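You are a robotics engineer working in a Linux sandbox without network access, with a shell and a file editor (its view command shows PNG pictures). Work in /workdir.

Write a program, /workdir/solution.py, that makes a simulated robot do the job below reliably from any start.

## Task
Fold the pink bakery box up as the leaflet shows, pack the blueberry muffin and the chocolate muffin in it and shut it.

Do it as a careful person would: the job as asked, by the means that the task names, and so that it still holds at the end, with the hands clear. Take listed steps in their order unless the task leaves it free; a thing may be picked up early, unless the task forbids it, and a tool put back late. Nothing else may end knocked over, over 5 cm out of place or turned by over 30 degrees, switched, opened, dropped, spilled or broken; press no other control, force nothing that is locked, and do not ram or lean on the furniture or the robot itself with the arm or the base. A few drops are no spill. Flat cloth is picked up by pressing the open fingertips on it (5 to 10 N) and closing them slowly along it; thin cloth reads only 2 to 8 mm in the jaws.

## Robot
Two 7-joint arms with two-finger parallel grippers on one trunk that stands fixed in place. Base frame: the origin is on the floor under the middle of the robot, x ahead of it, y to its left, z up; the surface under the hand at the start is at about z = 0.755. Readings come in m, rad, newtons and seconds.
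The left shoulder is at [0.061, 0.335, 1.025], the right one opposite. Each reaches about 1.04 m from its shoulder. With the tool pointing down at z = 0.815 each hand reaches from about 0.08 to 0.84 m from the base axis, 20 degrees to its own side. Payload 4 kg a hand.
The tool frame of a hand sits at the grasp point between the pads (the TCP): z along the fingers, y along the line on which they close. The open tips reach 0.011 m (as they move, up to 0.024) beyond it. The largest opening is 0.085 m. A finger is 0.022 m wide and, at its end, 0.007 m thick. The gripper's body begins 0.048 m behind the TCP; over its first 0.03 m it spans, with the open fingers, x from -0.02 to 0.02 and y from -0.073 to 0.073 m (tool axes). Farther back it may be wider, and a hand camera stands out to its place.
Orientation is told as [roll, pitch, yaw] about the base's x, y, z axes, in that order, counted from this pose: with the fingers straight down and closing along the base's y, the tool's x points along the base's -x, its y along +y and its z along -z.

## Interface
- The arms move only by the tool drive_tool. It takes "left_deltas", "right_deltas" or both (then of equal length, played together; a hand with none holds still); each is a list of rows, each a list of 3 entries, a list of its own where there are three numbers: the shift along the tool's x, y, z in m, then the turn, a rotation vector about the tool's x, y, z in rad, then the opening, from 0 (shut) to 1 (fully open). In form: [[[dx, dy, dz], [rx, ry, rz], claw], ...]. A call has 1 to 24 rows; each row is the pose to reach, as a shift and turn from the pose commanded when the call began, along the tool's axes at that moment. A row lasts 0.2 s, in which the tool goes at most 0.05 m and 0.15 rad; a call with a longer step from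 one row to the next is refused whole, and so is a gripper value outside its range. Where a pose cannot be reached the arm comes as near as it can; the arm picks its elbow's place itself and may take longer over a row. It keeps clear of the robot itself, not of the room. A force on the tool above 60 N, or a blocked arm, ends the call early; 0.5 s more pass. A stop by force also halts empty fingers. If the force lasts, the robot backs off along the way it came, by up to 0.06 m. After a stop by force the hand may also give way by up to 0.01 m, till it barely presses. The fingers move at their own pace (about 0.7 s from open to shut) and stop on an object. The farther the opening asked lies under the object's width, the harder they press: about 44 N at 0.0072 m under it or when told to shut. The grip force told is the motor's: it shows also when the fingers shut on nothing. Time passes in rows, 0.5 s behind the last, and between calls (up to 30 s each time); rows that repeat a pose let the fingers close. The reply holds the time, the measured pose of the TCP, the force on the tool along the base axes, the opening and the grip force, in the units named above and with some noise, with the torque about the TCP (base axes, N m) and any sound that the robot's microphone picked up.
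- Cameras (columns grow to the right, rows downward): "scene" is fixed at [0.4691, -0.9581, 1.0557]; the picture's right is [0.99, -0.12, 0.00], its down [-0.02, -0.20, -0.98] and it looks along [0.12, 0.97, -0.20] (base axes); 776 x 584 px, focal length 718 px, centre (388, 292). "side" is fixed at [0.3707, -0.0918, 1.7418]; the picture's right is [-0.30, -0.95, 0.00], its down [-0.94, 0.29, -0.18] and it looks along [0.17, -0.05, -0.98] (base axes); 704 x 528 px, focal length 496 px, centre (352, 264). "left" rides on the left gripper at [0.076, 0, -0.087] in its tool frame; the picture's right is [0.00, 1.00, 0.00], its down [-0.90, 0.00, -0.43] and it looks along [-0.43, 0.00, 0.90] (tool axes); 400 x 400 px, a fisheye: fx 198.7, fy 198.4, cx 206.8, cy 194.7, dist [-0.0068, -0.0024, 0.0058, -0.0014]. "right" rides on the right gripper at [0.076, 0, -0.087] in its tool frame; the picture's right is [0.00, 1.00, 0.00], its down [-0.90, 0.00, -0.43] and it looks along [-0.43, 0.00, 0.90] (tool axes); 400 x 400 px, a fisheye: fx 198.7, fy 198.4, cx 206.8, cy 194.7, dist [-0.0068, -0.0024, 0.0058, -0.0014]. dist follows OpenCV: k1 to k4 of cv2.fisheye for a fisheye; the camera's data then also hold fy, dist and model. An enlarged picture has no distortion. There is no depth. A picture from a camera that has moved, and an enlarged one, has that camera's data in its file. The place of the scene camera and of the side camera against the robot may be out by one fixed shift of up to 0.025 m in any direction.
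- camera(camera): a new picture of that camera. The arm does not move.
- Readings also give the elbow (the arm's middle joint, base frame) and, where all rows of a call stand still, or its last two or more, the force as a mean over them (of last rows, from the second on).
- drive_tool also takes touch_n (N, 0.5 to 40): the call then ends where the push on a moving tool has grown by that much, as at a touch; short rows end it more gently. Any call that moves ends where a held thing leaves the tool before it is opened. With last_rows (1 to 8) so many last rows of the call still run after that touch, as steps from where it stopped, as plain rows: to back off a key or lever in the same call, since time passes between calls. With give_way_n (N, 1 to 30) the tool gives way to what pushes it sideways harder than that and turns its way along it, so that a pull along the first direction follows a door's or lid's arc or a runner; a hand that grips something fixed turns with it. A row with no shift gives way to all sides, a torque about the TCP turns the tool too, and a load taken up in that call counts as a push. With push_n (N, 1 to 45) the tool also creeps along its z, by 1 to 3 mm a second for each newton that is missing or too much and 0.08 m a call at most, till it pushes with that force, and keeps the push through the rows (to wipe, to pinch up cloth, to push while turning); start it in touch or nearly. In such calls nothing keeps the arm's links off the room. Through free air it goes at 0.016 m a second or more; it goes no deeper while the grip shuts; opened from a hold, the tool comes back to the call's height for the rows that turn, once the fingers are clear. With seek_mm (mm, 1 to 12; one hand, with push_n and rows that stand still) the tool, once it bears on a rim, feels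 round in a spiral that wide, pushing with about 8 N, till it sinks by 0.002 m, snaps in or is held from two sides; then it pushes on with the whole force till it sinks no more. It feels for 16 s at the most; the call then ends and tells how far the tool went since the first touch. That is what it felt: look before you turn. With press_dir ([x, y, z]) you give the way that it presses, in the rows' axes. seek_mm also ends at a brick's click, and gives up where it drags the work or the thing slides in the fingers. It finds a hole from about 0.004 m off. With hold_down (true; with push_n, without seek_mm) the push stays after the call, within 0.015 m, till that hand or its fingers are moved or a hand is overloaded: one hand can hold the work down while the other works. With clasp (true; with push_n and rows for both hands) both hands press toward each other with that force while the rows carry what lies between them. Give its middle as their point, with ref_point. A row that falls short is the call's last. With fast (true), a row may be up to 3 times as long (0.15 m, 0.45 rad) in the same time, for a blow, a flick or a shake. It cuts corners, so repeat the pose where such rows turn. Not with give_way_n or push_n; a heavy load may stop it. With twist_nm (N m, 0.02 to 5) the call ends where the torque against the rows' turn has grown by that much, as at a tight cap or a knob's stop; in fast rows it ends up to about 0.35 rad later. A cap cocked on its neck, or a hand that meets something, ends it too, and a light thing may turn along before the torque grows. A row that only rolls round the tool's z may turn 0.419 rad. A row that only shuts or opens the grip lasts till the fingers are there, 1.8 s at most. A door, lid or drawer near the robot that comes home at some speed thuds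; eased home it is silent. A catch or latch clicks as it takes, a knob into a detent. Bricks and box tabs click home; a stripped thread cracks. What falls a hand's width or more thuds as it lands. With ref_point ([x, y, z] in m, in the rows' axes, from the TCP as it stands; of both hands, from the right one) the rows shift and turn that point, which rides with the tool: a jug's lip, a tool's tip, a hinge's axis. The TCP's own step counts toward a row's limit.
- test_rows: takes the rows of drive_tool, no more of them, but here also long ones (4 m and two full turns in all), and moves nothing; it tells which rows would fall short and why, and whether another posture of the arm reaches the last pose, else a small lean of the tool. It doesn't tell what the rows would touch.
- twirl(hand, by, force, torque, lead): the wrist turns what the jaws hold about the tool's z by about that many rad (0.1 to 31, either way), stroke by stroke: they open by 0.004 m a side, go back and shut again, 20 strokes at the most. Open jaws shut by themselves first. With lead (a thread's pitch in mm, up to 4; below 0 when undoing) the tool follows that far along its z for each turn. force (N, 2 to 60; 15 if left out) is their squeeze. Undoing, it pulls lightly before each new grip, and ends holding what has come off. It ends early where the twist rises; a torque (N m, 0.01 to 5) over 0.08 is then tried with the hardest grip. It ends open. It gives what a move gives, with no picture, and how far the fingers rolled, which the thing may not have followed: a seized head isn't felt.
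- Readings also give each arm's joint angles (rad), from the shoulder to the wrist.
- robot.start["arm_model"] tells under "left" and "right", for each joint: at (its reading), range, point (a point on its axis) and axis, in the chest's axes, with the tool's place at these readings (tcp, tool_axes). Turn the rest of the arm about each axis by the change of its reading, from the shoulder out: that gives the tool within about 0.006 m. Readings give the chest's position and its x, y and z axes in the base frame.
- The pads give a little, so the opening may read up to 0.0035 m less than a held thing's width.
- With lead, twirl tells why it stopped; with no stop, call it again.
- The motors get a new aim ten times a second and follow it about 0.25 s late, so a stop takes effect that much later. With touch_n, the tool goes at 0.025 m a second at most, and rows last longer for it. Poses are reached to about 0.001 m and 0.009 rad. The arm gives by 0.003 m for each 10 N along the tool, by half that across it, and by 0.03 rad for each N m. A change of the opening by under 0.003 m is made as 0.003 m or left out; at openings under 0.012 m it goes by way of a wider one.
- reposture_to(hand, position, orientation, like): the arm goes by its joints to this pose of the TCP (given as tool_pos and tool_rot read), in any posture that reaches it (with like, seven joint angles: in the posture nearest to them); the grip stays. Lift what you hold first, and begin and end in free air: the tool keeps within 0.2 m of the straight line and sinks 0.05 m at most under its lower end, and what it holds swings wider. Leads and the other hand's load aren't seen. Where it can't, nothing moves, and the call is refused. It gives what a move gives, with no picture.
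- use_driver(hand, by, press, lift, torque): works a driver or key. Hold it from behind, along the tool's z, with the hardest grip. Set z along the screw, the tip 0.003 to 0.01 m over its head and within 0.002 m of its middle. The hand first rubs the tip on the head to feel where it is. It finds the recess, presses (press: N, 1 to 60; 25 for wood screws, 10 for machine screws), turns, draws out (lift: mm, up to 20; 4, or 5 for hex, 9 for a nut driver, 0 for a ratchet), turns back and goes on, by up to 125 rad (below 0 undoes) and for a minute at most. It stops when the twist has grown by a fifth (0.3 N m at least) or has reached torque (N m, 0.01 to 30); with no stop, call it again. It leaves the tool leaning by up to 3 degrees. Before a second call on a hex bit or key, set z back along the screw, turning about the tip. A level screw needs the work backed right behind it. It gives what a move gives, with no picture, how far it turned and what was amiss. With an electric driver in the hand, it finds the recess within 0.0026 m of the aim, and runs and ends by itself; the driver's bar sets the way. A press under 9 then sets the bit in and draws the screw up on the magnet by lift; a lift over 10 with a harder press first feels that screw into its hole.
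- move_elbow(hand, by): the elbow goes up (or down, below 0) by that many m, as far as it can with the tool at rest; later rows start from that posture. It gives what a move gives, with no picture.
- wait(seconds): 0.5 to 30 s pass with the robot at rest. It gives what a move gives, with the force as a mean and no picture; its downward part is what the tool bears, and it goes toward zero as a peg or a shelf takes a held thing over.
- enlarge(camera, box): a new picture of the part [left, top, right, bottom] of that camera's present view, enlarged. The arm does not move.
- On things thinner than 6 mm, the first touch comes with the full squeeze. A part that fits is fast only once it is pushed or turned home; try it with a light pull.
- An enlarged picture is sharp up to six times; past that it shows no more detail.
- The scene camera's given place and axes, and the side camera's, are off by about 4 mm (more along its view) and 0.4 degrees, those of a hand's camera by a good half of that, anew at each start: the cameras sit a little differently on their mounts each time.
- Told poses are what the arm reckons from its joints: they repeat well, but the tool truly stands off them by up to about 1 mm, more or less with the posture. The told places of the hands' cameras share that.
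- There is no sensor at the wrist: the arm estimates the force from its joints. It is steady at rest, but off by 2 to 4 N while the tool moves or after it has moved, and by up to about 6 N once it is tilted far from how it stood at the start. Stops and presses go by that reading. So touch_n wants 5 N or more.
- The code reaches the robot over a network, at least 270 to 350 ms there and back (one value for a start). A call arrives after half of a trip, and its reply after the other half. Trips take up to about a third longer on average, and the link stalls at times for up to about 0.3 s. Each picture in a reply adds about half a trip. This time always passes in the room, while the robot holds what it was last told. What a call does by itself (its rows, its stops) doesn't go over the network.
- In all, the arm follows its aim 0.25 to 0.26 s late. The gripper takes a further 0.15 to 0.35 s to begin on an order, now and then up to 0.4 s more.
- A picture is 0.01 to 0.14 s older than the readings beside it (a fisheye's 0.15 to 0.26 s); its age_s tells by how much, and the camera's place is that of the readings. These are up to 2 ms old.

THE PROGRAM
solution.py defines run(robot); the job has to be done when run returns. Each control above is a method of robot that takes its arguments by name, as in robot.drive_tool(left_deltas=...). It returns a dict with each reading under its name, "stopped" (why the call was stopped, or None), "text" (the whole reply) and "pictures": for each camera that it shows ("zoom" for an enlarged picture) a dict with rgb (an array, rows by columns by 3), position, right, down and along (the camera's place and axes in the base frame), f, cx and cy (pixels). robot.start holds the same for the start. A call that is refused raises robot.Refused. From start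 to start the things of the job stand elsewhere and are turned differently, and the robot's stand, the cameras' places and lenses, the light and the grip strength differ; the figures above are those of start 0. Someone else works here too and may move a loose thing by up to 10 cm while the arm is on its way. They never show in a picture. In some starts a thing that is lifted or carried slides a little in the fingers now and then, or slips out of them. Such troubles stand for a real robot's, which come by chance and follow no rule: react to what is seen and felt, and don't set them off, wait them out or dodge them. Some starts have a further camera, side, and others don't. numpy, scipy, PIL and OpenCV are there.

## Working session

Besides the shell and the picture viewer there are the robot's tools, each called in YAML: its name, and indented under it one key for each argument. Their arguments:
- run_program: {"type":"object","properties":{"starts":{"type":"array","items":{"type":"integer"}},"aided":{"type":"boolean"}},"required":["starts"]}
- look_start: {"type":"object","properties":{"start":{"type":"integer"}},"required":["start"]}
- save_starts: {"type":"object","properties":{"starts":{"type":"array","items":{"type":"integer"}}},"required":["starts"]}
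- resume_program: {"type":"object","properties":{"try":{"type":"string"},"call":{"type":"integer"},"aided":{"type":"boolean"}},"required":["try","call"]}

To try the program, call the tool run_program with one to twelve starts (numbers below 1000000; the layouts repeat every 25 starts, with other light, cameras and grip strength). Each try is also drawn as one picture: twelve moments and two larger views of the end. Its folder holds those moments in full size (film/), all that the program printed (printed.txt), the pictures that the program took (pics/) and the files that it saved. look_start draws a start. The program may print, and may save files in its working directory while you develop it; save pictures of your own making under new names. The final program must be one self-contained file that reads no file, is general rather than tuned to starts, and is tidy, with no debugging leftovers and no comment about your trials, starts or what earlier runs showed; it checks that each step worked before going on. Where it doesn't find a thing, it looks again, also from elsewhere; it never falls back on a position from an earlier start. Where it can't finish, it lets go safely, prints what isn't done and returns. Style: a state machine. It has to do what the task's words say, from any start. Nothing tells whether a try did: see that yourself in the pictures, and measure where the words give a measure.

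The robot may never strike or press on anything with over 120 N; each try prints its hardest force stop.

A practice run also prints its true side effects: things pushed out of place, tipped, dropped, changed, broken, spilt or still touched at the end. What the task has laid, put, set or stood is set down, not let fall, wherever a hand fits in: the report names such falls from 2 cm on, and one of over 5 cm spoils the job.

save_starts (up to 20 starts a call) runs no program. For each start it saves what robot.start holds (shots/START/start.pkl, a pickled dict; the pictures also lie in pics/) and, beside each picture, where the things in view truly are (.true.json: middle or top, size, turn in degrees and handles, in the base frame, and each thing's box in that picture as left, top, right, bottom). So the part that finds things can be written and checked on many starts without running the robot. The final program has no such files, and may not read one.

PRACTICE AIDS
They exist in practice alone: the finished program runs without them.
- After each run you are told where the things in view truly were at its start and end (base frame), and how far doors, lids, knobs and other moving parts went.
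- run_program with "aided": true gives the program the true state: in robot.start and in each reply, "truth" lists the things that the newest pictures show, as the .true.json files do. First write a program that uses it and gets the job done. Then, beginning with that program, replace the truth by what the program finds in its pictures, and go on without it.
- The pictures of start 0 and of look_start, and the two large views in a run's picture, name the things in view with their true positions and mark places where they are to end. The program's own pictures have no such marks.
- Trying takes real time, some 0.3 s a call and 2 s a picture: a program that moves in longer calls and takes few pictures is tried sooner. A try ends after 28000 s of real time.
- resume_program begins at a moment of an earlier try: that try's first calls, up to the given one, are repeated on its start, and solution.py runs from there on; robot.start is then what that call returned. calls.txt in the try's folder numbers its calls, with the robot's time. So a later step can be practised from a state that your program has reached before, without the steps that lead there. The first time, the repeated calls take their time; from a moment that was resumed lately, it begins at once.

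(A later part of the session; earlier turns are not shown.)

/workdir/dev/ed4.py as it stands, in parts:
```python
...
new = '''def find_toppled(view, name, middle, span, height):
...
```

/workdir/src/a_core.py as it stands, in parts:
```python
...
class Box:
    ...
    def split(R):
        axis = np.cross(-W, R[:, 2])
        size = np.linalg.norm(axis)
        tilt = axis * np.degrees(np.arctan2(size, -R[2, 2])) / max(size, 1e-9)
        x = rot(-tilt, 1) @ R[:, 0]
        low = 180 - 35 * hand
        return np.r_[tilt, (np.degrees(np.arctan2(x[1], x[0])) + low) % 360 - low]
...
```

```bash
cd /workdir && cat src/c_moves.py
```

```text
# ---------------------------------------------------------------- the folds

PARK = (175, -25, 125), attitude(45)
SCOOP, ASTRIDE = attitude(15, 25, 90), attitude(0, 8, 270)
LID_CREASE = np.array([0, 44.5, 62.7])
ELBOWS_OUT = {LEFT: [-0.35, 1.05, -1.28, 1.95, 0.9, 0.4, 0.35], RIGHT: [-1.35, 1.08, -1.22, 1.7, 0.25, 1.15, 1.7]}
GENTLE = 47                                 # the opening that holds a muffin with about 3 N, which leaves no dent
FRONT_GRIP = np.array([25, -44.5, 42]), attitude(35)
SIDE_GRIP = np.array([73.4, -18, 48]), attitude(0, 22, 270)


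def under_front_edge(edge):
    """The fingertip that carries the front wall's free edge on its side."""
    tip = edge - 11 * SCOOP[:, 0] + 16 * SCOOP[:, 2]
    return (35, tip[1], tip[2]), SCOOP, 0, 14


def rolling(outer, inner, lean, depth):
    """One finger on the inner wall and one behind the outer wall, which stand at these angles."""
    R, foot = attitude(lean, 8, 270), np.array([WIDTH, -4, HALF])
    spread, behind = -R[:, 1], outward(outer - 90)
    point = foot + WALL * outward(outer) + 4.9 * outward(outer + inner / 2) + depth * outward(outer + inner)
    normal = outward(outer + inner - 90)
    first = point + normal * (HALF - (FINGER * (0, 1, 1) @ R.T @ normal).min())
    gap = 57 if inner < 90 else min(70, (HALF + (foot - first) @ behind) / (spread @ behind))
    return first + spread * gap / 2, R, gap, 15


def straddling(crease, out, angle, R):
    """The near finger on a flap of the upright lid, folded by this angle, and the far one behind the lid."""
    point = crease + 34 * (out * cos(angle) - V * sin(angle))
    first = clear_of(point, V * cos(angle) + out * sin(angle), R, [-np.sign(R[1, 1])])
    gap = np.interp(angle, (90, 120), (70, 35)) if angle < 120 else crease[1] + HALF - first[1]
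    return first + V * gap / 2, R, gap, 14


def pinching(lid, tuck, gap=40):
    """The near finger on the tuck and the far one on the lid, their ridge between the two."""
    ridge, lean = LID_CREASE + LID * backward(90 + lid), min(12, lid / 4)
    depth = (gap * cos(lid - lean) - HALF * (1 - cos(tuck))) / sin(tuck)
    near = ridge + depth * backward(90 + lid + tuck) + HALF * backward(lid + tuck)
    return near + backward(lean) * gap / 2 + 3.4 * W, attitude(18, lean), gap, 7


def pressing(lid, lean, gap):
    """The far finger on the middle of the lid and the near one clear of it."""
    far = LID_CREASE + 47 * backward(90 + lid) + HALF * backward(lid)
    return far - backward(lean) * gap / 2 + 3.4 * W, attitude(18, lean), gap, 5


class Hands:
    """The two hands' moves on the box. Each fold begins and ends with both hands parked beside the box."""

    def __init__(self, arms):
        self.arms, self.box, self.taken_from = arms, None, None

    def go(self, ways, check=None, **options):
        poses = {hand: [self.box.pose(hand, *pose) for pose in way] for hand, way in ways.items()}
        self.arms.go(poses, check, **options)

    def park(self):
        """Parks both hands, with the elbows out so that the wrists can turn freely."""
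        self.go({hand: [PARK] for hand in NAME})
        for hand, joints in ELBOWS_OUT.items():
            now = self.arms.read(hand, 'joint angles')
            if abs(now[2] - joints[2]) > 0.2 or now[5] < 0:
                self.arms.reposture(hand, self.box.pose(hand, *PARK), joints)

    def stay(self, seconds):
        self.arms.call('wait', seconds=seconds)

    def retreat(self):
        """Puts back a muffin that is still held, lets go of the card and draws both hands out."""
        arms = self.arms
        if self.taken_from is not None:
            held = arms.aim[LEFT]
            if held.p[2] > self.over(self.taken_from, 24, held.gap).p[2] and self.holding():
                arms.go({LEFT: [held._replace(p=np.r_[held.p[:2], TABLE + 110]),
                                self.over(self.taken_from, 90, held.gap),
                                self.over(self.taken_from, 18, held.gap, 15)]})
            arms.grip(LEFT, 60)
        self.taken_from = None
        for hand in NAME:
            if arms.aim[hand].gap == 0 and arms.measured(hand).gap > 1:
                arms.grip(hand, 22)
        arms.go({hand: pose._replace(p=pose.p - pose.R[:, 2] * np.clip(TABLE + 150 - pose.p[2], 0, 90), step=15)
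                 for hand, pose in arms.aim.items()})
        if self.box:
            self.park()

    def pull_free(self, end, shift):
        """Holds the board down at this end and drags the blank out from under it by this shift."""
        start, goal, R = self.box, Box(self.box.x + shift[0], self.box.y + shift[1], self.box.yaw), attitude(8)

        def on_board(w, step=45):
            return end.pose(LEFT, (0, 0, w), attitude(), 70, step)

        def on_floor(box, w, step=45):
            return box.pose(RIGHT, (40, 5, w), R, 50, step)
        self.arms.go({LEFT: [on_board(110), on_board(20, 25), on_board(10, 5)],
                      RIGHT: [on_floor(start, 110), on_floor(start, 10, 25), on_floor(start, -1, 5),
                              on_floor(goal, -1, 8), on_floor(goal, 10, 5)]})
        self.arms.go({LEFT: [on_board(20, 5), on_board(130)], RIGHT: [on_floor(goal, 20), on_floor(goal, 130)]})
        self.box = goal
        self.stand_back()

    def stand_back(self):
        """Takes both hands high up on either side of the box."""
        spot = Box(self.box.x - 30, self.box.y, -90)
        self.arms.go({hand: spot.pose(hand, (230, 0, 200), attitude(35)) for hand in NAME})

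    def slide(self, goal):
        """Cages the flat blank at two opposite inside corners and slides it to the goal."""
        start, diagonal = self.box, 1 if self.box.yaw > goal.yaw - 3 else -1

        def corners(box, spare, w, step):
            return [box.pose(hand, (123.7 + spare, -hand * diagonal * (51.5 + spare), w), attitude(), 0, step)
                    for hand in NAME]
        a, b = np.array([start.x, start.y, start.yaw]), np.array([goal.x, goal.y, goal.yaw + 5 * diagonal])
        path = [Box(*a + (b - a) * (f, min(1, 1.5 * f), f)) for f in np.linspace(0, 1, 7)[1:]] + [goal]
        way = [corners(start, 9, 80, 45), corners(start, 9, 8, 30), corners(start, 9, -1.5, 5)]
        way += [corners(start, 2, -1.5, 5)] + [corners(box, 2, -1.5, 9) for box in path]
        way += [corners(goal, 1, -1.5, 3), corners(goal, 6, 3, 5), corners(goal, 6, 80, 45)]
        self.arms.go(dict(zip(NAME, map(list, zip(*way)))))
        self.box = goal
        self.park()

    def lift_lid(self):
        """Breaks the back crease by tilting the floor up from the table's edge, so that the lid rises."""
        R = attitude(25)
        press = clear_of(np.array([30, 68, HALF]), W, R)

        def tilt(floor, front):
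            crease = DEPTH * V + 2 * DEPTH * backward(180 - floor)
            return under_front_edge(crease + WALL * backward(180 - floor - front))
        self.go({RIGHT: [(press + 25 * W, R), (press + 5 * W, R, 0, 15), (press - 7 * W, R, 0, 6)],
                 LEFT: [((35, -140, 60), SCOOP)]})
        self.go({LEFT: [((35, -135, -18), SCOOP)] + [tilt(*angles) for angles in (
            (0, -5), (0, 5), (0, 15), (2, 25), (6, 33), (14, 38), (25, 40), (36, 42), (48, 44))]})
        self.stay(3)
        self.go({LEFT: [tilt(30, 35), tilt(15, 25), ((35, -140, 60), SCOOP), ((90, -130, 120), SCOOP)]})
        self.go({RIGHT: [(press + 10 * W, R, 0, 6), ((120, 55, 120), R)]})
        self.park()

    def fold_back(self):
        """Gets under the raised lid, stands the back wall up and folds it far over, so that it stays up."""
        hold = attitude(25, 50, 270)
        press = clear_of(np.array([45, -22, HALF]), W, hold)

        def behind_lid(back, lid, along, off, u, camera):
            tip = DEPTH * V + WALL * backward(back) + along * backward(back + lid) + off * backward(back + lid - 90)
            return tip + u * U, attitude(45, 0, camera), 0, 15

        def on_wall(back, lean=45):
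            R = attitude(lean, 0, 90)
            return clear_of((40, DEPTH, HALF) + 50 * backward(back), backward(back - 90), R), R, 0, 12
        under, nearer = attitude(45, 0, 0), attitude(42, 12, 0)
        self.go({LEFT: [(press + (10, -20, 80), hold), (press + 10 * W, hold, 0, 25), (press - 10 * W, hold, 0, 6)],
                 RIGHT: [((175, 110, 120), under), ((145, 205, 80), nearer)]})
        self.go({RIGHT: [((110, 205, 40), nearer), ((95, 205, 14), attitude(45, 6, 0)), ((50, 202, 14), under, 0, 15)]
                 + [behind_lid(*pose) for pose in (
                     (22, 5, 102, 24, 48, 10), (35, 12, 102, 24, 48, 30), (48, 20, 102, 20, 48, 55),
                     (60, 28, 102, 14, 48, 80), (72, 35, 102, 12, 48, 90), (80, 28, 50, 13, 44, 90),
                     (86, 20, 15, 13, 40, 90))]
                 + [on_wall(90), on_wall(105), on_wall(120), on_wall(135, 42), on_wall(150, 38)]})
        self.stay(5)
        self.go({RIGHT: [on_wall(a) for a in (130, 110, 90, 75)] + [((175, 100, 100), attitude(45, 0, 90))]})
        self.go({LEFT: [(press + 5 * W, hold, 0, 6), (press + (10, -20, 80), hold)],
                 RIGHT: [((180, 100, 110), attitude(45, 0, 90))]})
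        self.park()

    def fold_front(self):
        """Takes the front wall up from the table's edge and folds it far over, so that it stays up."""
        hold = attitude(50, 0, 90)
        press = clear_of(np.array([58, 27, HALF]), W, hold)

        def on_wall(a):
            if a < 105:
                return under_front_edge(-DEPTH * V + WALL * backward(180 - a))
            return clear_of((35, -DEPTH, HALF) + 47 * backward(180 - a), backward(270 - a), SCOOP), SCOOP, 0, 14
        self.go({RIGHT: [((170, -5, 100), hold), (press + (20, -8, 20), hold), (press + 5 * W, hold, 0, 15),
                         (press - 10.5 * W, hold, 0, 6)],
                 LEFT: [((35, -140, 60), SCOOP)]})
        self.go({LEFT: [((35, -135, -18), SCOOP)] + [on_wall(a) for a in (*range(-5, 150, 10), 156)]})
        self.stay(6)
        self.go({LEFT: [on_wall(a) for a in (135, 115, 95, 75)] + [((55, -100, 105), SCOOP)]})
        self.go({RIGHT: [(press + 5 * W, hold, 0, 6), (press + (80, -25, 100), hold)]})
        self.park()

    def fold_ears(self, hand, ends):
        """Folds the ears at these ends (1 back, -1 front) far in, while the other hand holds the floor down."""
        R, hold = attitude(55, 0, 90), attitude(12, 0, 270)
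        press = clear_of(np.array([0, -14, HALF]), W, hold)

        def on_ear(end, a):
            point = np.array([73.5 + 28 * cos(a), end * (DEPTH - 28 * sin(a)), 12])
            return clear_of(point, np.array([sin(a), end * cos(a), 0]), R), R, 0, 12
        self.go({-hand: [(press + (20, 0, 100), hold), (press + 12 * W, hold, 0, 25), (press - 10 * W, hold, 0, 6)],
                 hand: [((155, -20, 100), R), ((150, 0, 28), R)]})
        for end in ends:
            self.go({hand: [((150, 80 * end, 20), R), ((102, 80 * end, 12), R)]
                     + [on_ear(end, a) for a in (*range(-15, 156, 15), 159)]})
            self.stay(6)
            self.go({hand: [on_ear(end, a) for a in (135, 115, 95, 75)] + [((150, 10 * end, 24), R)]})
        self.go({-hand: [(press + 10 * W, hold, 0, 6), (press + (20, 0, 100), hold)],
                 hand: [((155, 0, 30), R), ((155, -20, 100), R)]})
        self.park()

    def hold_front(self, holder, meanwhile):
        """One hand takes the box by its front wall, while the other goes to this pose."""
        grip, R = FRONT_GRIP
        closing = [(grip, R, gap) for gap in (30, 15, 0, 0, 0)]
        self.go({holder: [(grip + (25, -3, 45), R, 50), (grip, R, 50, 20)] + closing, -holder: [meanwhile]})
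        if not 0.3 < self.arms.measured(holder).gap < 4:
            raise Trouble('the front wall is not between the fingers')

    def free_front(self, holder):
        grip, R = FRONT_GRIP
        self.arms.grip(holder, 40)
        self.go({holder: [(grip + (30, 0, 50), R, 40, 25)]})

    def lean_back(self):
        """Leans the back wall out before the side walls can lock it, which leaves room for a hand in the box."""
        R = attitude(25, 0, 270)

        def on_wall(a):
            return clear_of((35, DEPTH, HALF) + 52 * backward(a), backward(a + 90), R), R, 0, 8
        self.hold_front(LEFT, ((55, 5, 100), R))
        self.go({RIGHT: [((38, 15, 55), R, 0, 25)] + [on_wall(a) for a in (85, 70, 55, 55, 55, 55, 75)]
                 + [((45, 20, 70), R), ((70, 0, 115), R)]})
        self.free_front(LEFT)
        self.park()

    def fold_side(self, hand):
        """Tilts the box to get under a side wall, stands that up and rolls its inner wall over the ears."""
        R, holder, (grip, hold) = attitude(45), -hand, FRONT_GRIP
        tilt, pivot = rot(V, 12), WIDTH * U

        def on_wall(a):
            return clear_of((WIDTH, -8, 0) + 50 * outward(a), outward(a - 90), R), R, 0, 12
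        self.hold_front(holder, ((228, -8, 60), R))
        self.go({holder: [(grip + 4 * W, hold, 0, 3)]})
        self.go({holder: [(pivot + tilt @ (grip + 8 * W - pivot), tilt @ hold, 0, 10)], hand: [((225, -8, 16), R)]})
        self.go({hand: [((178, -8, 16), R, 0, 20)]})
        self.go({holder: [(grip, hold, 0, 5)]})
        if self.arms.read(holder, 'contact_force')[2] > 12:
            raise Trouble('the front wall has slipped in the fingers')
        self.go({hand: [on_wall(a) for a in (45, 60, 75, 91)]})
        self.stay(4)
        way = [rolling(*pose) for pose in (
            (50, 0, 45, 35), (62, 30, 45, 38), (72, 50, 45, 40), (82, 70, 42, 42), (90, 90, 36, 42),
            (90, 110, 28, 42), (90, 125, 16, 44), (90, 138, 5, 46), (90, 146, -3, 46))]
        low = way[-1][0][2]
        for gap, lean, rise in ((26, -2, 0.5), (21, -1, 1), (16, 0, 1.5), (11, 0, 2), (6, 0, 2.5), (0, 0, 2.5)):
            way += [((76.6 - max(gap, 6) / 2, -4, low + rise), attitude(lean, 8, 270), gap, 15)] * 2
        self.go({hand: [on_wall(70), on_wall(50), ((190, -4, 70), attitude(45, 4, 225), 50)] + way + way[-2:]})
        self.arms.grip(hand, 20)
        self.seat(hand)

    def seat(self, hand):
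        """Pinches the inner wall's tab into its slot, presses on the wall's top till it clicks home, and lets go."""
        R = attitude(8, 5, 270)
        self.go({hand: [((73.4, -2, 6), ASTRIDE, gap, 8) for gap in (20, 15, 10, 0)]})
        self.arms.grip(hand, 0)
        self.arms.grip(hand, 20)
        self.go({hand: [((73.4, -8, 76), ASTRIDE, 20, 20)] + [((71.5, -6, w), R, 0, 8) for w in (76, 76, 76, 68)]})
        for w in (60, 58.8, 57.6):
            self.go({hand: [((71.5, -6, w), R, 0, 3)] * 2})
            if self.arms.clicked:
                break
        self.go({hand: [((71.5, -6, 70), R, 0, 5), ((82, -10, 110), R), ((150, -20, 125), attitude(25, 4, 250))]})
        self.free_front(-hand)
        self.park()

    def latch(self, hand):
        """Seats a side wall that is rolled but has not clicked."""
        self.hold_front(-hand, ((150, -20, 125), attitude(25, 4, 250), 28))
        self.go({hand: [((75, -12, 100), ASTRIDE, 28)]})
        self.go({hand: [((73.4, -8, 76), ASTRIDE, 28, 5), ((73.4, -4, 25), ASTRIDE, 28, 5)]}, touch_n=10)
        self.seat(hand)

    def hold_side(self):
        """The left hand takes the box by its left wall."""
        grip, R = SIDE_GRIP
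        self.go({LEFT: [(grip + (2, -24, 57), R, 30), (grip + (0, -12, 30), R, 30), (grip, R, 30, 15), (grip, R, 15)]})
        if not 4 < self.arms.grip(LEFT, 0) < 10:
            raise Trouble('the side wall is not between the fingers')

    def free_side(self):
        grip, R = SIDE_GRIP
        self.arms.grip(LEFT, 25)
        self.go({LEFT: [(grip + (0, -24, 57), R, 25)]})

    def over(self, muffin, height, gap, step=45):
        """The left hand's pose with its fingertips this far above the muffin's foot, leaning toward its shoulder."""
        spot = Box(*muffin[:2], np.degrees(np.arctan2(muffin[1] - SHOULDER[1], muffin[0] - SHOULDER[0])))
        return spot.pose(LEFT, (0, 0, muffin[2] - TABLE + height), attitude(12), gap, step)

    def hover(self, spot, height):
        self.arms.go({LEFT: self.over(spot, height, 75)})

    def peer(self, u):
        """Takes the left hand's camera over the open box."""
        self.go({LEFT: [((u, 0, 125), attitude(12), 75)]})

    def holding(self):
        """Whether the left hand feels a muffin between its fingers."""
        for _ in range(2):
            self.stay(0.7)
            if self.arms.read(LEFT, 'grasp_force') > 0.5:
                return True
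        return False

    def check_hold(self):
        if not self.holding():
            raise Trouble('the muffin is not between the fingers')

    def carry(self, start, R, goal, turning):
        """Takes a muffin by its rim with the left hand in this attitude, and sets it down at the goal, turned so."""
        arms, turned = self.arms, turning @ R

        def at(spot, R, gap, above=0, behind=0, step=45):
            return Pose(spot + (CAP + above) * W + (8 - behind - tip_length(gap)) * R[:, 2], R, gap, step)
        self.taken_from = start
        arms.go({LEFT: [at(start, R, 72, 110, 50), at(start, R, 72, 0, 50)]})
        arms.go({LEFT: at(start, R, 72, step=5)}, touch_n=12)
        arms.go({LEFT: [at(start, R, 58)] + [at(start, R, GENTLE)] * 6})
        self.check_hold()
        above = max(start[2], goal[2]) + 16
        arms.go({LEFT: [at(start, R, GENTLE, above - start[2], step=10), at(goal, turned, GENTLE, 16, step=25),
                        at(goal, turned, GENTLE, 1, step=5)]}, self.check_hold)
        self.taken_from = None
        arms.go({LEFT: [at(goal, turned, 72)] * 4 + [at(goal, turned, 72, 0, 50, 15), at(goal, turned, 72, 110, 50)]})

    def stand_up(self, muffin, heading, spot):
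        """Lays a toppled muffin on a free spot with its top to the left, and tips it upright from that side."""
        away_from_lid = rot(U + V, -8) @ attitude(camera=(heading + 70) % 180 - 70)
        self.carry(muffin, away_from_lid, spot, rot(W, 90 - heading))
        self.carry(spot, attitude(0, -55, 270), spot, rot(U, TOPPLED))

    def pack(self, muffin, place):
        """Takes the muffin gently by its rim, carries it low and sets it down in the box at this u."""
        arms, R, check = self.arms, attitude(12), self.check_hold
        self.taken_from = muffin
        arms.go({LEFT: [self.over(muffin, 60, 75), self.over(muffin, 18, 75, 25), self.over(muffin, 18, 58)]})
        arms.go({LEFT: [self.over(muffin, 18, GENTLE)] * 6})
        check()
        arms.go({LEFT: self.over(muffin, 34, GENTLE, 10)}, check)
        check()
        self.go({LEFT: [((165, 0, 46), R, GENTLE, 25), ((135, 0, 96), R, GENTLE, 20), ((-place, 8, 96), R, GENTLE, 20),
                        ((-place, 13, 70), R, GENTLE, 15), ((-place, 14, 20), R, GENTLE, 10)]}, check)
        self.taken_from = None
        self.go({LEFT: [((-place, 15, 20), R, 56)] * 4 + [((-place, 15, 60), R, 56, 10), ((-place, 0, 125), R, 56)]})
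        self.park()

    def fold_tuck(self):
        """Creases the tuck only a little: its spring against the front wall is what keeps the lid shut."""
        R, crease = attitude(32), np.array([5, 47.5, 147.2])
        way = [straddling(crease, W, a, R) for a in (0, 15, 30, 45, 60, 75, 90, 105, 112)]
        approach = [((150, -25, 170), attitude(45), 70), ((150, 110, 200), attitude(45), 70),
                    ((30, 110, 200), R, 70), ((5, 110, 182), R, 70)]
        self.go({LEFT: approach + way + way[-1:] * 3})
        self.stay(2)
        self.go({LEFT: way[7:2:-1] + [(way[3][0] + (25, 0, 35), R, 70), ((150, 60, 200), attitude(45), 70)]})

    def fold_wing(self, hand):
        R, crease = attitude(75), np.array([67.6, 47.5, 110])
        way = [straddling(crease, U, a, R) for a in (*range(0, 151, 15), 163)]
        approach = [((155, 40, 160), R, 70), ((150, 115, 120), R, 70), ((100, 115, 110), R, 70)]
        self.go({hand: approach + way + way[-1:] * 3})
        self.stay(5)
        self.go({hand: way[10:5:-1] + [((155, 45, 120), R, 70)]})

    def fold_far_flaps(self, place):
        """With the box drawn to this place, the right hand clamps the lid; the left folds the tuck and its own wing."""
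        folds = self.box.folds

        def clamp(u, back, lid, gap, step=45):
            tip = (u, DEPTH, HALF) + WALL * backward(back) + 21 * backward(back + lid)
            return tip, attitude(85, back + lid - 90), gap, step
        back, lid = folds['back'], folds['lid']
        self.hold_side()
        self.box = place.folded(folds)
        self.go({LEFT: [(*SIDE_GRIP, 0, 6)]})
        self.go({RIGHT: [clamp(170, back, lid, 60), clamp(130, back, lid, 60), clamp(56, back, lid, 60, 20)]
                 + [clamp(56, back, lid, gap) for gap in (40, 20, 0, 0, 0)]})
        if not 0.3 < self.arms.measured(RIGHT).gap < 4:
            raise Trouble('the lid is not between the fingers')
        self.go({RIGHT: [clamp(56, (back + 86) / 2, lid / 2, 0, 5), clamp(56, 86, 4, 0, 5)]})
        self.free_side()
        if folds['tuck'] < 45:
            self.fold_tuck()
        else:
            self.go({LEFT: [PARK]})
        if folds['left wing'] < 85:
            self.fold_wing(LEFT)
        self.arms.grip(RIGHT, 50)
        self.go({RIGHT: [clamp(160, 86, 4, 50)]})
        self.park()

    def fold_near_wing(self):
        self.hold_side()
        self.fold_wing(RIGHT)
        self.free_side()
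        self.park()

    def backing(self, end, spare, step=45):
        """The right hand's finger beside the back wall (end 1) or the front wall (end -1)."""
        R = attitude(55, 12 if end < 0 else -8, 90)
        return clear_of(np.array([50, end * (DEPTH + spare), 42]), end * V, R), R, 0, step

    def beside(self, end):
        tip, R, _, _ = self.backing(end, 14)
        return tip + (65, 0, 20), R

    def shut(self):
        """Holds the tuck against the wings, steers it in behind the front wall and presses the lid home."""
        lid, tuck = np.clip(self.box.folds['lid'] - 3, 0, 44), max(54, self.box.folds['tuck'] - 6)
        tip, R, gap, _ = pinching(lid, tuck)
        self.go({RIGHT: [self.beside(1), self.backing(1, 14, 25), self.backing(1, -1, 6)],
                 LEFT: [((130, -5, 215), attitude(30), gap), ((*tip[:2], 215), attitude(24), gap),
                        (tip + 10 * W, R, gap, 20)]})
        lowering = (10, 110), (20, 111), (30, 113), (40, 117), (46, 120)
        entering = (51, 120), (56, 120), (60, 116), (65, 111), (70, 106), (75, 102)
        self.go({LEFT: [pinching(lid, a) for a in np.linspace(tuck, 108, 6)]
                 + [pinching(*pose) for pose in lowering if pose[0] > lid]})
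        self.go({LEFT: [pinching(*pose) for pose in entering]}, touch_n=12)
        self.go({RIGHT: [self.backing(1, 8, 6), self.beside(1), self.beside(-1), self.backing(-1, 14, 25),
                         self.backing(-1, 0, 6)]})
        self.go({LEFT: [pressing(75, 9, 46), pressing(76, 5, 54), pressing(78, 2, 64)]
                 + [pressing(a, 2, 70) for a in (80, 84, 88, 92, 96)]})
        self.square_up()

    def press_home(self):
        """Presses a lid that is nearly shut and squares the front wall."""
        tip, R, gap, _ = pressing(80, 2, 70)
        self.go({LEFT: [(tip + (30, 0, 50), R, gap), (tip, R, gap, 20), pressing(96, 2, 70)],
                 RIGHT: [self.beside(-1), self.backing(-1, 16, 25)]})
        self.square_up()

    def square_up(self):
        self.go({RIGHT: [self.backing(-1, -3, 4)]})
        self.stay(3)
        tip, R, gap, _ = pressing(80, 2, 70)
        self.go({LEFT: [(tip, R, gap, 6), (tip + (30, 0, 60), R, gap)],
                 RIGHT: [self.backing(-1, 10, 6), self.beside(-1)]})
        self.park()
```

```bash
cd /workdir && ls runs/080_start302/film runs/080_start302/pics | head -70; cat dev/x13.py; cat dev/logged.py; cat mk.sh
```

```text
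runs/080_start302/film:
00_0s.png
01_17s.png
02_35s.png
03_60s.png
04_84s.png
05_97s.png
06_121s.png
07_142s.png
08_171s.png
09_208s.png
10_255s.png
11_295s.png

runs/080_start302/pics:
000_left.json
000_left.png
000_right.json
000_right.png
000_scene.json
000_scene.png
000_side.json
000_side.png
003_left.json
003_left.png
005_right.json
005_right.png
008_left.json
008_left.png
010_left.json
010_left.png
013_left.json
013_left.png
015_left.json
015_left.png
016_right.json
016_right.png
023_left.json
023_left.png
024_right.json
024_right.png
031_left.json
031_left.png
032_right.json
032_right.png
037_left.json
037_left.png
038_right.json
038_right.png
045_left.json
045_left.png
046_right.json
046_right.png
057_left.json
057_left.png
058_right.json
058_right.png
071_left.json
071_left.png
072_right.json
072_right.png
081_left.json
081_left.png
082_right.json
082_right.png
096_left.json
096_left.png
097_right.json
097_right.png
100_left.json
def fresh_job(robot):
    global RESUME
    RESUME = True; j = DevJob(Spy(robot)); A = j.arms
    tips = {h: A.aim[h].p + tip_length(0) * A.aim[h].R[:, 2] for h in NAME}; d = tips[RIGHT] - tips[LEFT]
    yaw = np.degrees(np.arctan2(d[1], d[0])); c = (tips[RIGHT] + tips[LEFT]) / 2 + rot(W, yaw) @ (25 * V)
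    j.hands.box = Box(c[0], c[1], yaw); A.aim = {h: j.hands.box.pose(h, *PARK) for h in NAME}
    return j
def reporter(j, hand):
    A, H, side = j.arms, j.hands, NAME[hand]
    def rep(tag):
        s = A.robot; s.fresh = {}; F = [A.read(h, 'contact_force') for h in (hand, -hand)]
        for c in ('right', 'left'): A.call('camera', camera=c)
        T = s.T; b = tbox(T); R, sh = b.frames()[side + ' inner']
        print(tag, 'box', H.box.local(b.c)[:2], round(b.yaw - H.box.yaw, 1), *[f"{ab(n)}={b.folds[n]:.1f}" + '?' * (n not in s.fresh) for n in (side + ' outer', side + ' top', side + ' inner', side + ' back ear', side + ' front ear')], 'foot', b.local(R @ [hand * 203.2, 0, 0] + sh)[::2], 'gap', round(A.measured(hand).gap, 1), 'F', *F, A.clicked)
    return rep
def run(robot):
    j = fresh_job(robot); H, A, hand = j.hands, j.arms, LEFT; rep = reporter(j, hand); rep('start')
    astride, R = attitude(0, 8, 270), attitude(8, 5, 270)
    H.hold_front(-hand, ((150, -20, 125), attitude(25, 4, 250), 28)); rep('held')
    H.go({hand: [((75, -12, 100), astride, 28), ((73.4, -8, 76), astride, 28), ((73.4, -6, 45), astride, 28, 15)]}); rep('45')
    for way in ([((73.4, -4, 30), astride, 24, 5)], [((73.4, -2, 22), astride, 22, 4)], [((73.4, -2, 15), astride, 20, 4)], [((83.5, -2, 15), astride, 20, 4)], [((83.5, -2, 6), astride, 20, 3)], [((73.4, -2, 6), astride, 20, 5)],
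                [((73.4, -8, 76), astride, 20, 20)] + [((71.5, -6, 76), R, 0)] * 3 + [((71.5, -6, 68), R, 0, 8)], [((71.5, -6, 60), R, 0, 3)] * 2, [((71.5, -6, 58.8), R, 0, 3)] * 2, [((71.5, -6, 57.6), R, 0, 3)] * 2, [((71.5, -6, 70), R, 0, 5)]):
        try: H.go({hand: way})
        except Trouble as e: print(e); rep('stop'); return
        rep(str(way[-1][0]))

import pickle, sys, time, builtins
np.set_printoptions(precision=1, suppress=True, linewidth=200)
RESUME = None
def print(*a):
    builtins.print(*a, file=open('log.txt', 'a'))
    if RESUME or 'done' in str(a[0]) or str(a[0]).endswith(':'): builtins.print(*a)
def short(n):
    return n.replace('pink bakery box ', '').replace('wall top', 'top').replace(' wall', '').replace('lid wing', 'wing').replace('tuck flap', 'tuck')
def ab(n): return ''.join(w[0] for w in n.split()) if ' ' in n else n[:3]
class Spy:
    def __init__(s, robot):
        s.r = robot; s.start = robot.start; s.n = 0; s.T = {}; s.fresh = {}; s.Refused = robot.Refused; s.note(robot.start)
    def note(s, r):
        for t in r.get('truth') or []: s.T[short(t['name'])] = s.fresh[short(t['name'])] = t
    def __getattr__(s, name):
        def f(**k):
            r = getattr(s.r, name)(**k); s.n += 1; s.note(r); s.last = r
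            if 'left_joint angles' in r and name == 'drive_tool': open('joints.txt', 'a').write(f"{s.n} {r['left_joint angles']} {r['right_joint angles']} {r['left_elbow']} {r['right_elbow']} {r['left_contact_force']} {r['right_contact_force']} W {r['left_width']} {r['left_grasp_force']} {r['right_width']} {r['right_grasp_force']}\n")
            if name == 'reposture_to' and s.n > 3: print('   reposture', s.n, k['hand'], r[k['hand'] + '_joint angles'])
            ex = [l[:200] for l in r['text'].split('\n') if l and not re.match(r'(left|right)_(tool_|contact|ft_|mean|width|grasp|joint|elbow)|chest|time_s', l) and 'joints allow' not in l]
            if ex and name not in ('camera', 'enlarge'): print('  TXT', s.n, ex)
            return r
        return f
def tbox(T):
    t = T['pink bakery box']; tilt = t.get('tilt', 0); c = np.array(t['centre']) * 1000 - rot(W, t['yaw']) @ V * DEPTH * (1 - cos(tilt))
    return Box(c[0], c[1], t['yaw'], {'floor': tilt, **{n: t['now'] - tilt * (n == 'back') for n, t in T.items() if 'now' in t}})
_view, _track, _find, _cross = Eyes.view, Eyes.track, find_muffin, cross_check
def view(s, hand):
    v = _view(s, hand); spy = s.arms.robot; v.n = spy.n
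    pickle.dump(dict(pic=spy.last['pictures'][NAME[hand]], hand=hand, pose=tuple(s.arms.measured(hand)), mount=s.mounts[hand].copy(), T=spy.T), open('view_%03d.pkl' % spy.n, 'wb'))
    s.seen = getattr(s, 'seen', [])[-1:] + [v]
    return v
def track(s, box, expected):
    spy = s.arms.robot; spy.fresh = {}; t0 = time.process_time(); b = _track(s, box, expected)
    pickle.dump(dict(prior=(box.x, box.y, box.yaw, box.folds), expected=expected, found=b and (b.x, b.y, b.yaw, b.folds), mounts=s.mounts), open('track_%03d.pkl' % spy.n, 'wb'))
    if b is None: print(f'[{spy.n}] LOST', s.state); return b
    print(f"[{spy.n}] t={s.arms.reply['time_s']:.0f}", *s.state, np.array([b.x, b.y, b.yaw]), box.local(b.c)[:2], f'ag={agreement(b, s.seen):.2f}', ' '.join(f'{ab(n)}={a:.0f}' for n, a in b.folds.items() if abs(a - box.folds[n]) > 1.5 or n in expected), f'({time.process_time() - t0:.0f}s)')
    if 'pink bakery box' in spy.T:
        tb = tbox(spy.T); print('        err', np.r_[tb.local(b.c)[:2], b.yaw - tb.yaw], ' '.join(f'{ab(k)}={b.folds[k]:.0f}/{tb.folds[k]:.0f}' for k in PANELS if abs(b.folds[k] - tb.folds[k]) > 4 and k in spy.fresh))
    return b
def find_muffin(v, name, middle, span, height):
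    sc, p = _find(v, name, middle, span, height)
    if height not in (0, 12) or span == 120: print('    ', v.n, name[:4], f'{sc:.2f}', p)
    FOUND.append(f'{sc:.2f} {p[:2]}'); return sc, p
FOUND = []
def cross_check(views, name, middle, span):
    FOUND.clear(); p = _cross(views, name, middle, span); print('    ', views[1].n, name[:4], p, '<-', *FOUND); return p
_toppled = find_toppled
def find_toppled(v, name, middle, span, height):
    r = _toppled(v, name, middle, span, height); print('     toppled', v.n, name[:4], span, height, f'{r[0]:.2f}', r[1], r[2]); return r
Eyes.view, Eyes.track = view, track
class DevJob(Job):
    def next_state(s):
        st = s.eyes.state = Job.next_state(s); b = s.hands.box
        if s.goal: pickle.dump(dict(aim={h: tuple(p) for h, p in s.arms.aim.items()}, box=(b.x, b.y, b.yaw, b.folds), goal=(s.goal.x, s.goal.y, s.goal.yaw), mounts=s.eyes.mounts, T=s.arms.robot.T,
                         job={k: getattr(s, k) for k in ('edge', 'slope', 'muffins', 'homes', 'toppled', 'packed', 'latched', 'attempts')}), open('ck_%d.pkl' % s.arms.robot.n, 'wb'))
        return st
def run(robot):
    DevJob(Spy(robot)).run()
def resumed(robot, ck):
    global RESUME
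    RESUME = ck; j = DevJob(Spy(robot)); d = pickle.load(open('/workdir/runs/%s/ck_%d.pkl' % ck, 'rb'))
    j.arms.aim = {h: Pose(*p) for h, p in d['aim'].items()}; j.hands.box = Box(*d['box']); j.goal = Box(*d['goal']); j.eyes.mounts = d['mounts']; j.eyes.state = ('resumed',)
    j.slope = np.radians(-90 - j.goal.yaw); j.__dict__.update(d['job']); j.arms.robot.T = d['T']; j.arms.robot.n = ck[1]; j.eyes.blanks = [None]
    def report(tag='', names=None, cam=None):
        s = j.arms.robot; s.fresh = {}; j.arms.call('camera', camera=cam or 'scene'); b = tbox(s.T)
        print(f'[{s.n}]', tag, j.hands.box.local(b.c)[:2], b.yaw, ' '.join(f"{ab(n)}={t['now']:.0f}" for n, t in sorted(s.fresh.items()) if 'now' in t and (not names or ab(n) in names.split())),
              'F', *[j.arms.read(h, 'contact_force') for h in NAME], 'gap', *[round(j.arms.measured(h).gap, 1) for h in NAME])
    return j, report
#!/bin/bash
cd /workdir; cat "$@" > solution.py; python3 -m py_compile solution.py
```

View /workdir/pics/ends_080.png

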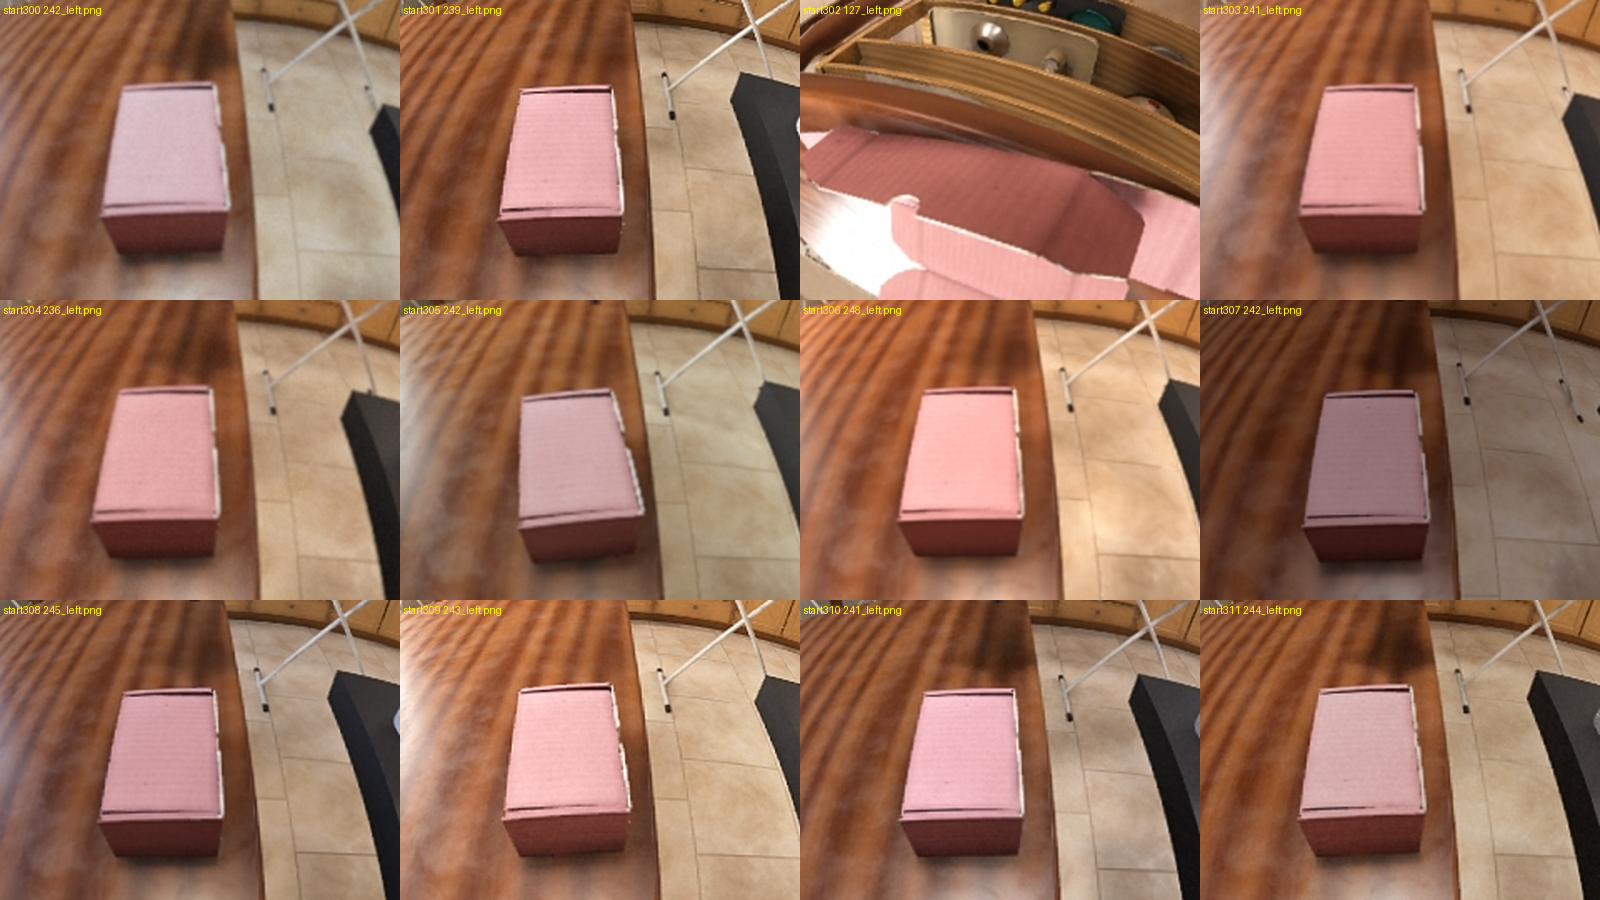

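```bash
cd /workdir && python3 - <<'E'
from PIL import Image, ImageDraw
import glob
fs=sorted(glob.glob('runs/080_start302/pics/*_left.png')+glob.glob('runs/080_start302/pics/*_right.png'))
fs=[f for f in fs if int(f.split('/')[-1][:3])>=57][:12]
im=Image.new('RGB',(1600,1200))
for i,f in enumerate(fs):
    a=Image.open(f).convert('RGB'); ImageDraw.Draw(a).text((5,5),f.split('/')[-1],fill='yellow'); im.paste(a,(400*(i%4),400*(i//4)))
im.save('pics/seq302.png')
E
cat runs/080_start302/calls.txt | head -34 | tr '\n' ';'
```

```text
1 2.7 s reposture_to;2 5.0 s reposture_to;3 5.3 s camera;4 5.8 s camera;5 11.4 s drive_tool;6 11.7 s camera;7 13.9 s drive_tool;8 14.2 s camera;9 16.9 s drive_tool;10 17.2 s camera;11 21.0 s drive_tool;12 21.3 s camera;13 21.8 s camera;14 27.9 s drive_tool;15 29.9 s drive_tool;16 32.5 s drive_tool;17 35.4 s drive_tool;18 35.7 s camera;19 36.2 s camera;20 46.4 s drive_tool;21 49.6 s drive_tool;22 51.4 s drive_tool;23 53.6 s drive_tool;24 54.0 s camera;25 54.5 s camera;26 60.3 s drive_tool;27 62.2 s drive_tool;28 64.2 s drive_tool;29 64.6 s camera;30 65.1 s camera;31 71.5 s drive_tool;32 74.6 s drive_tool;33 76.9 s drive_tool;34 78.4 s reposture_to;
```

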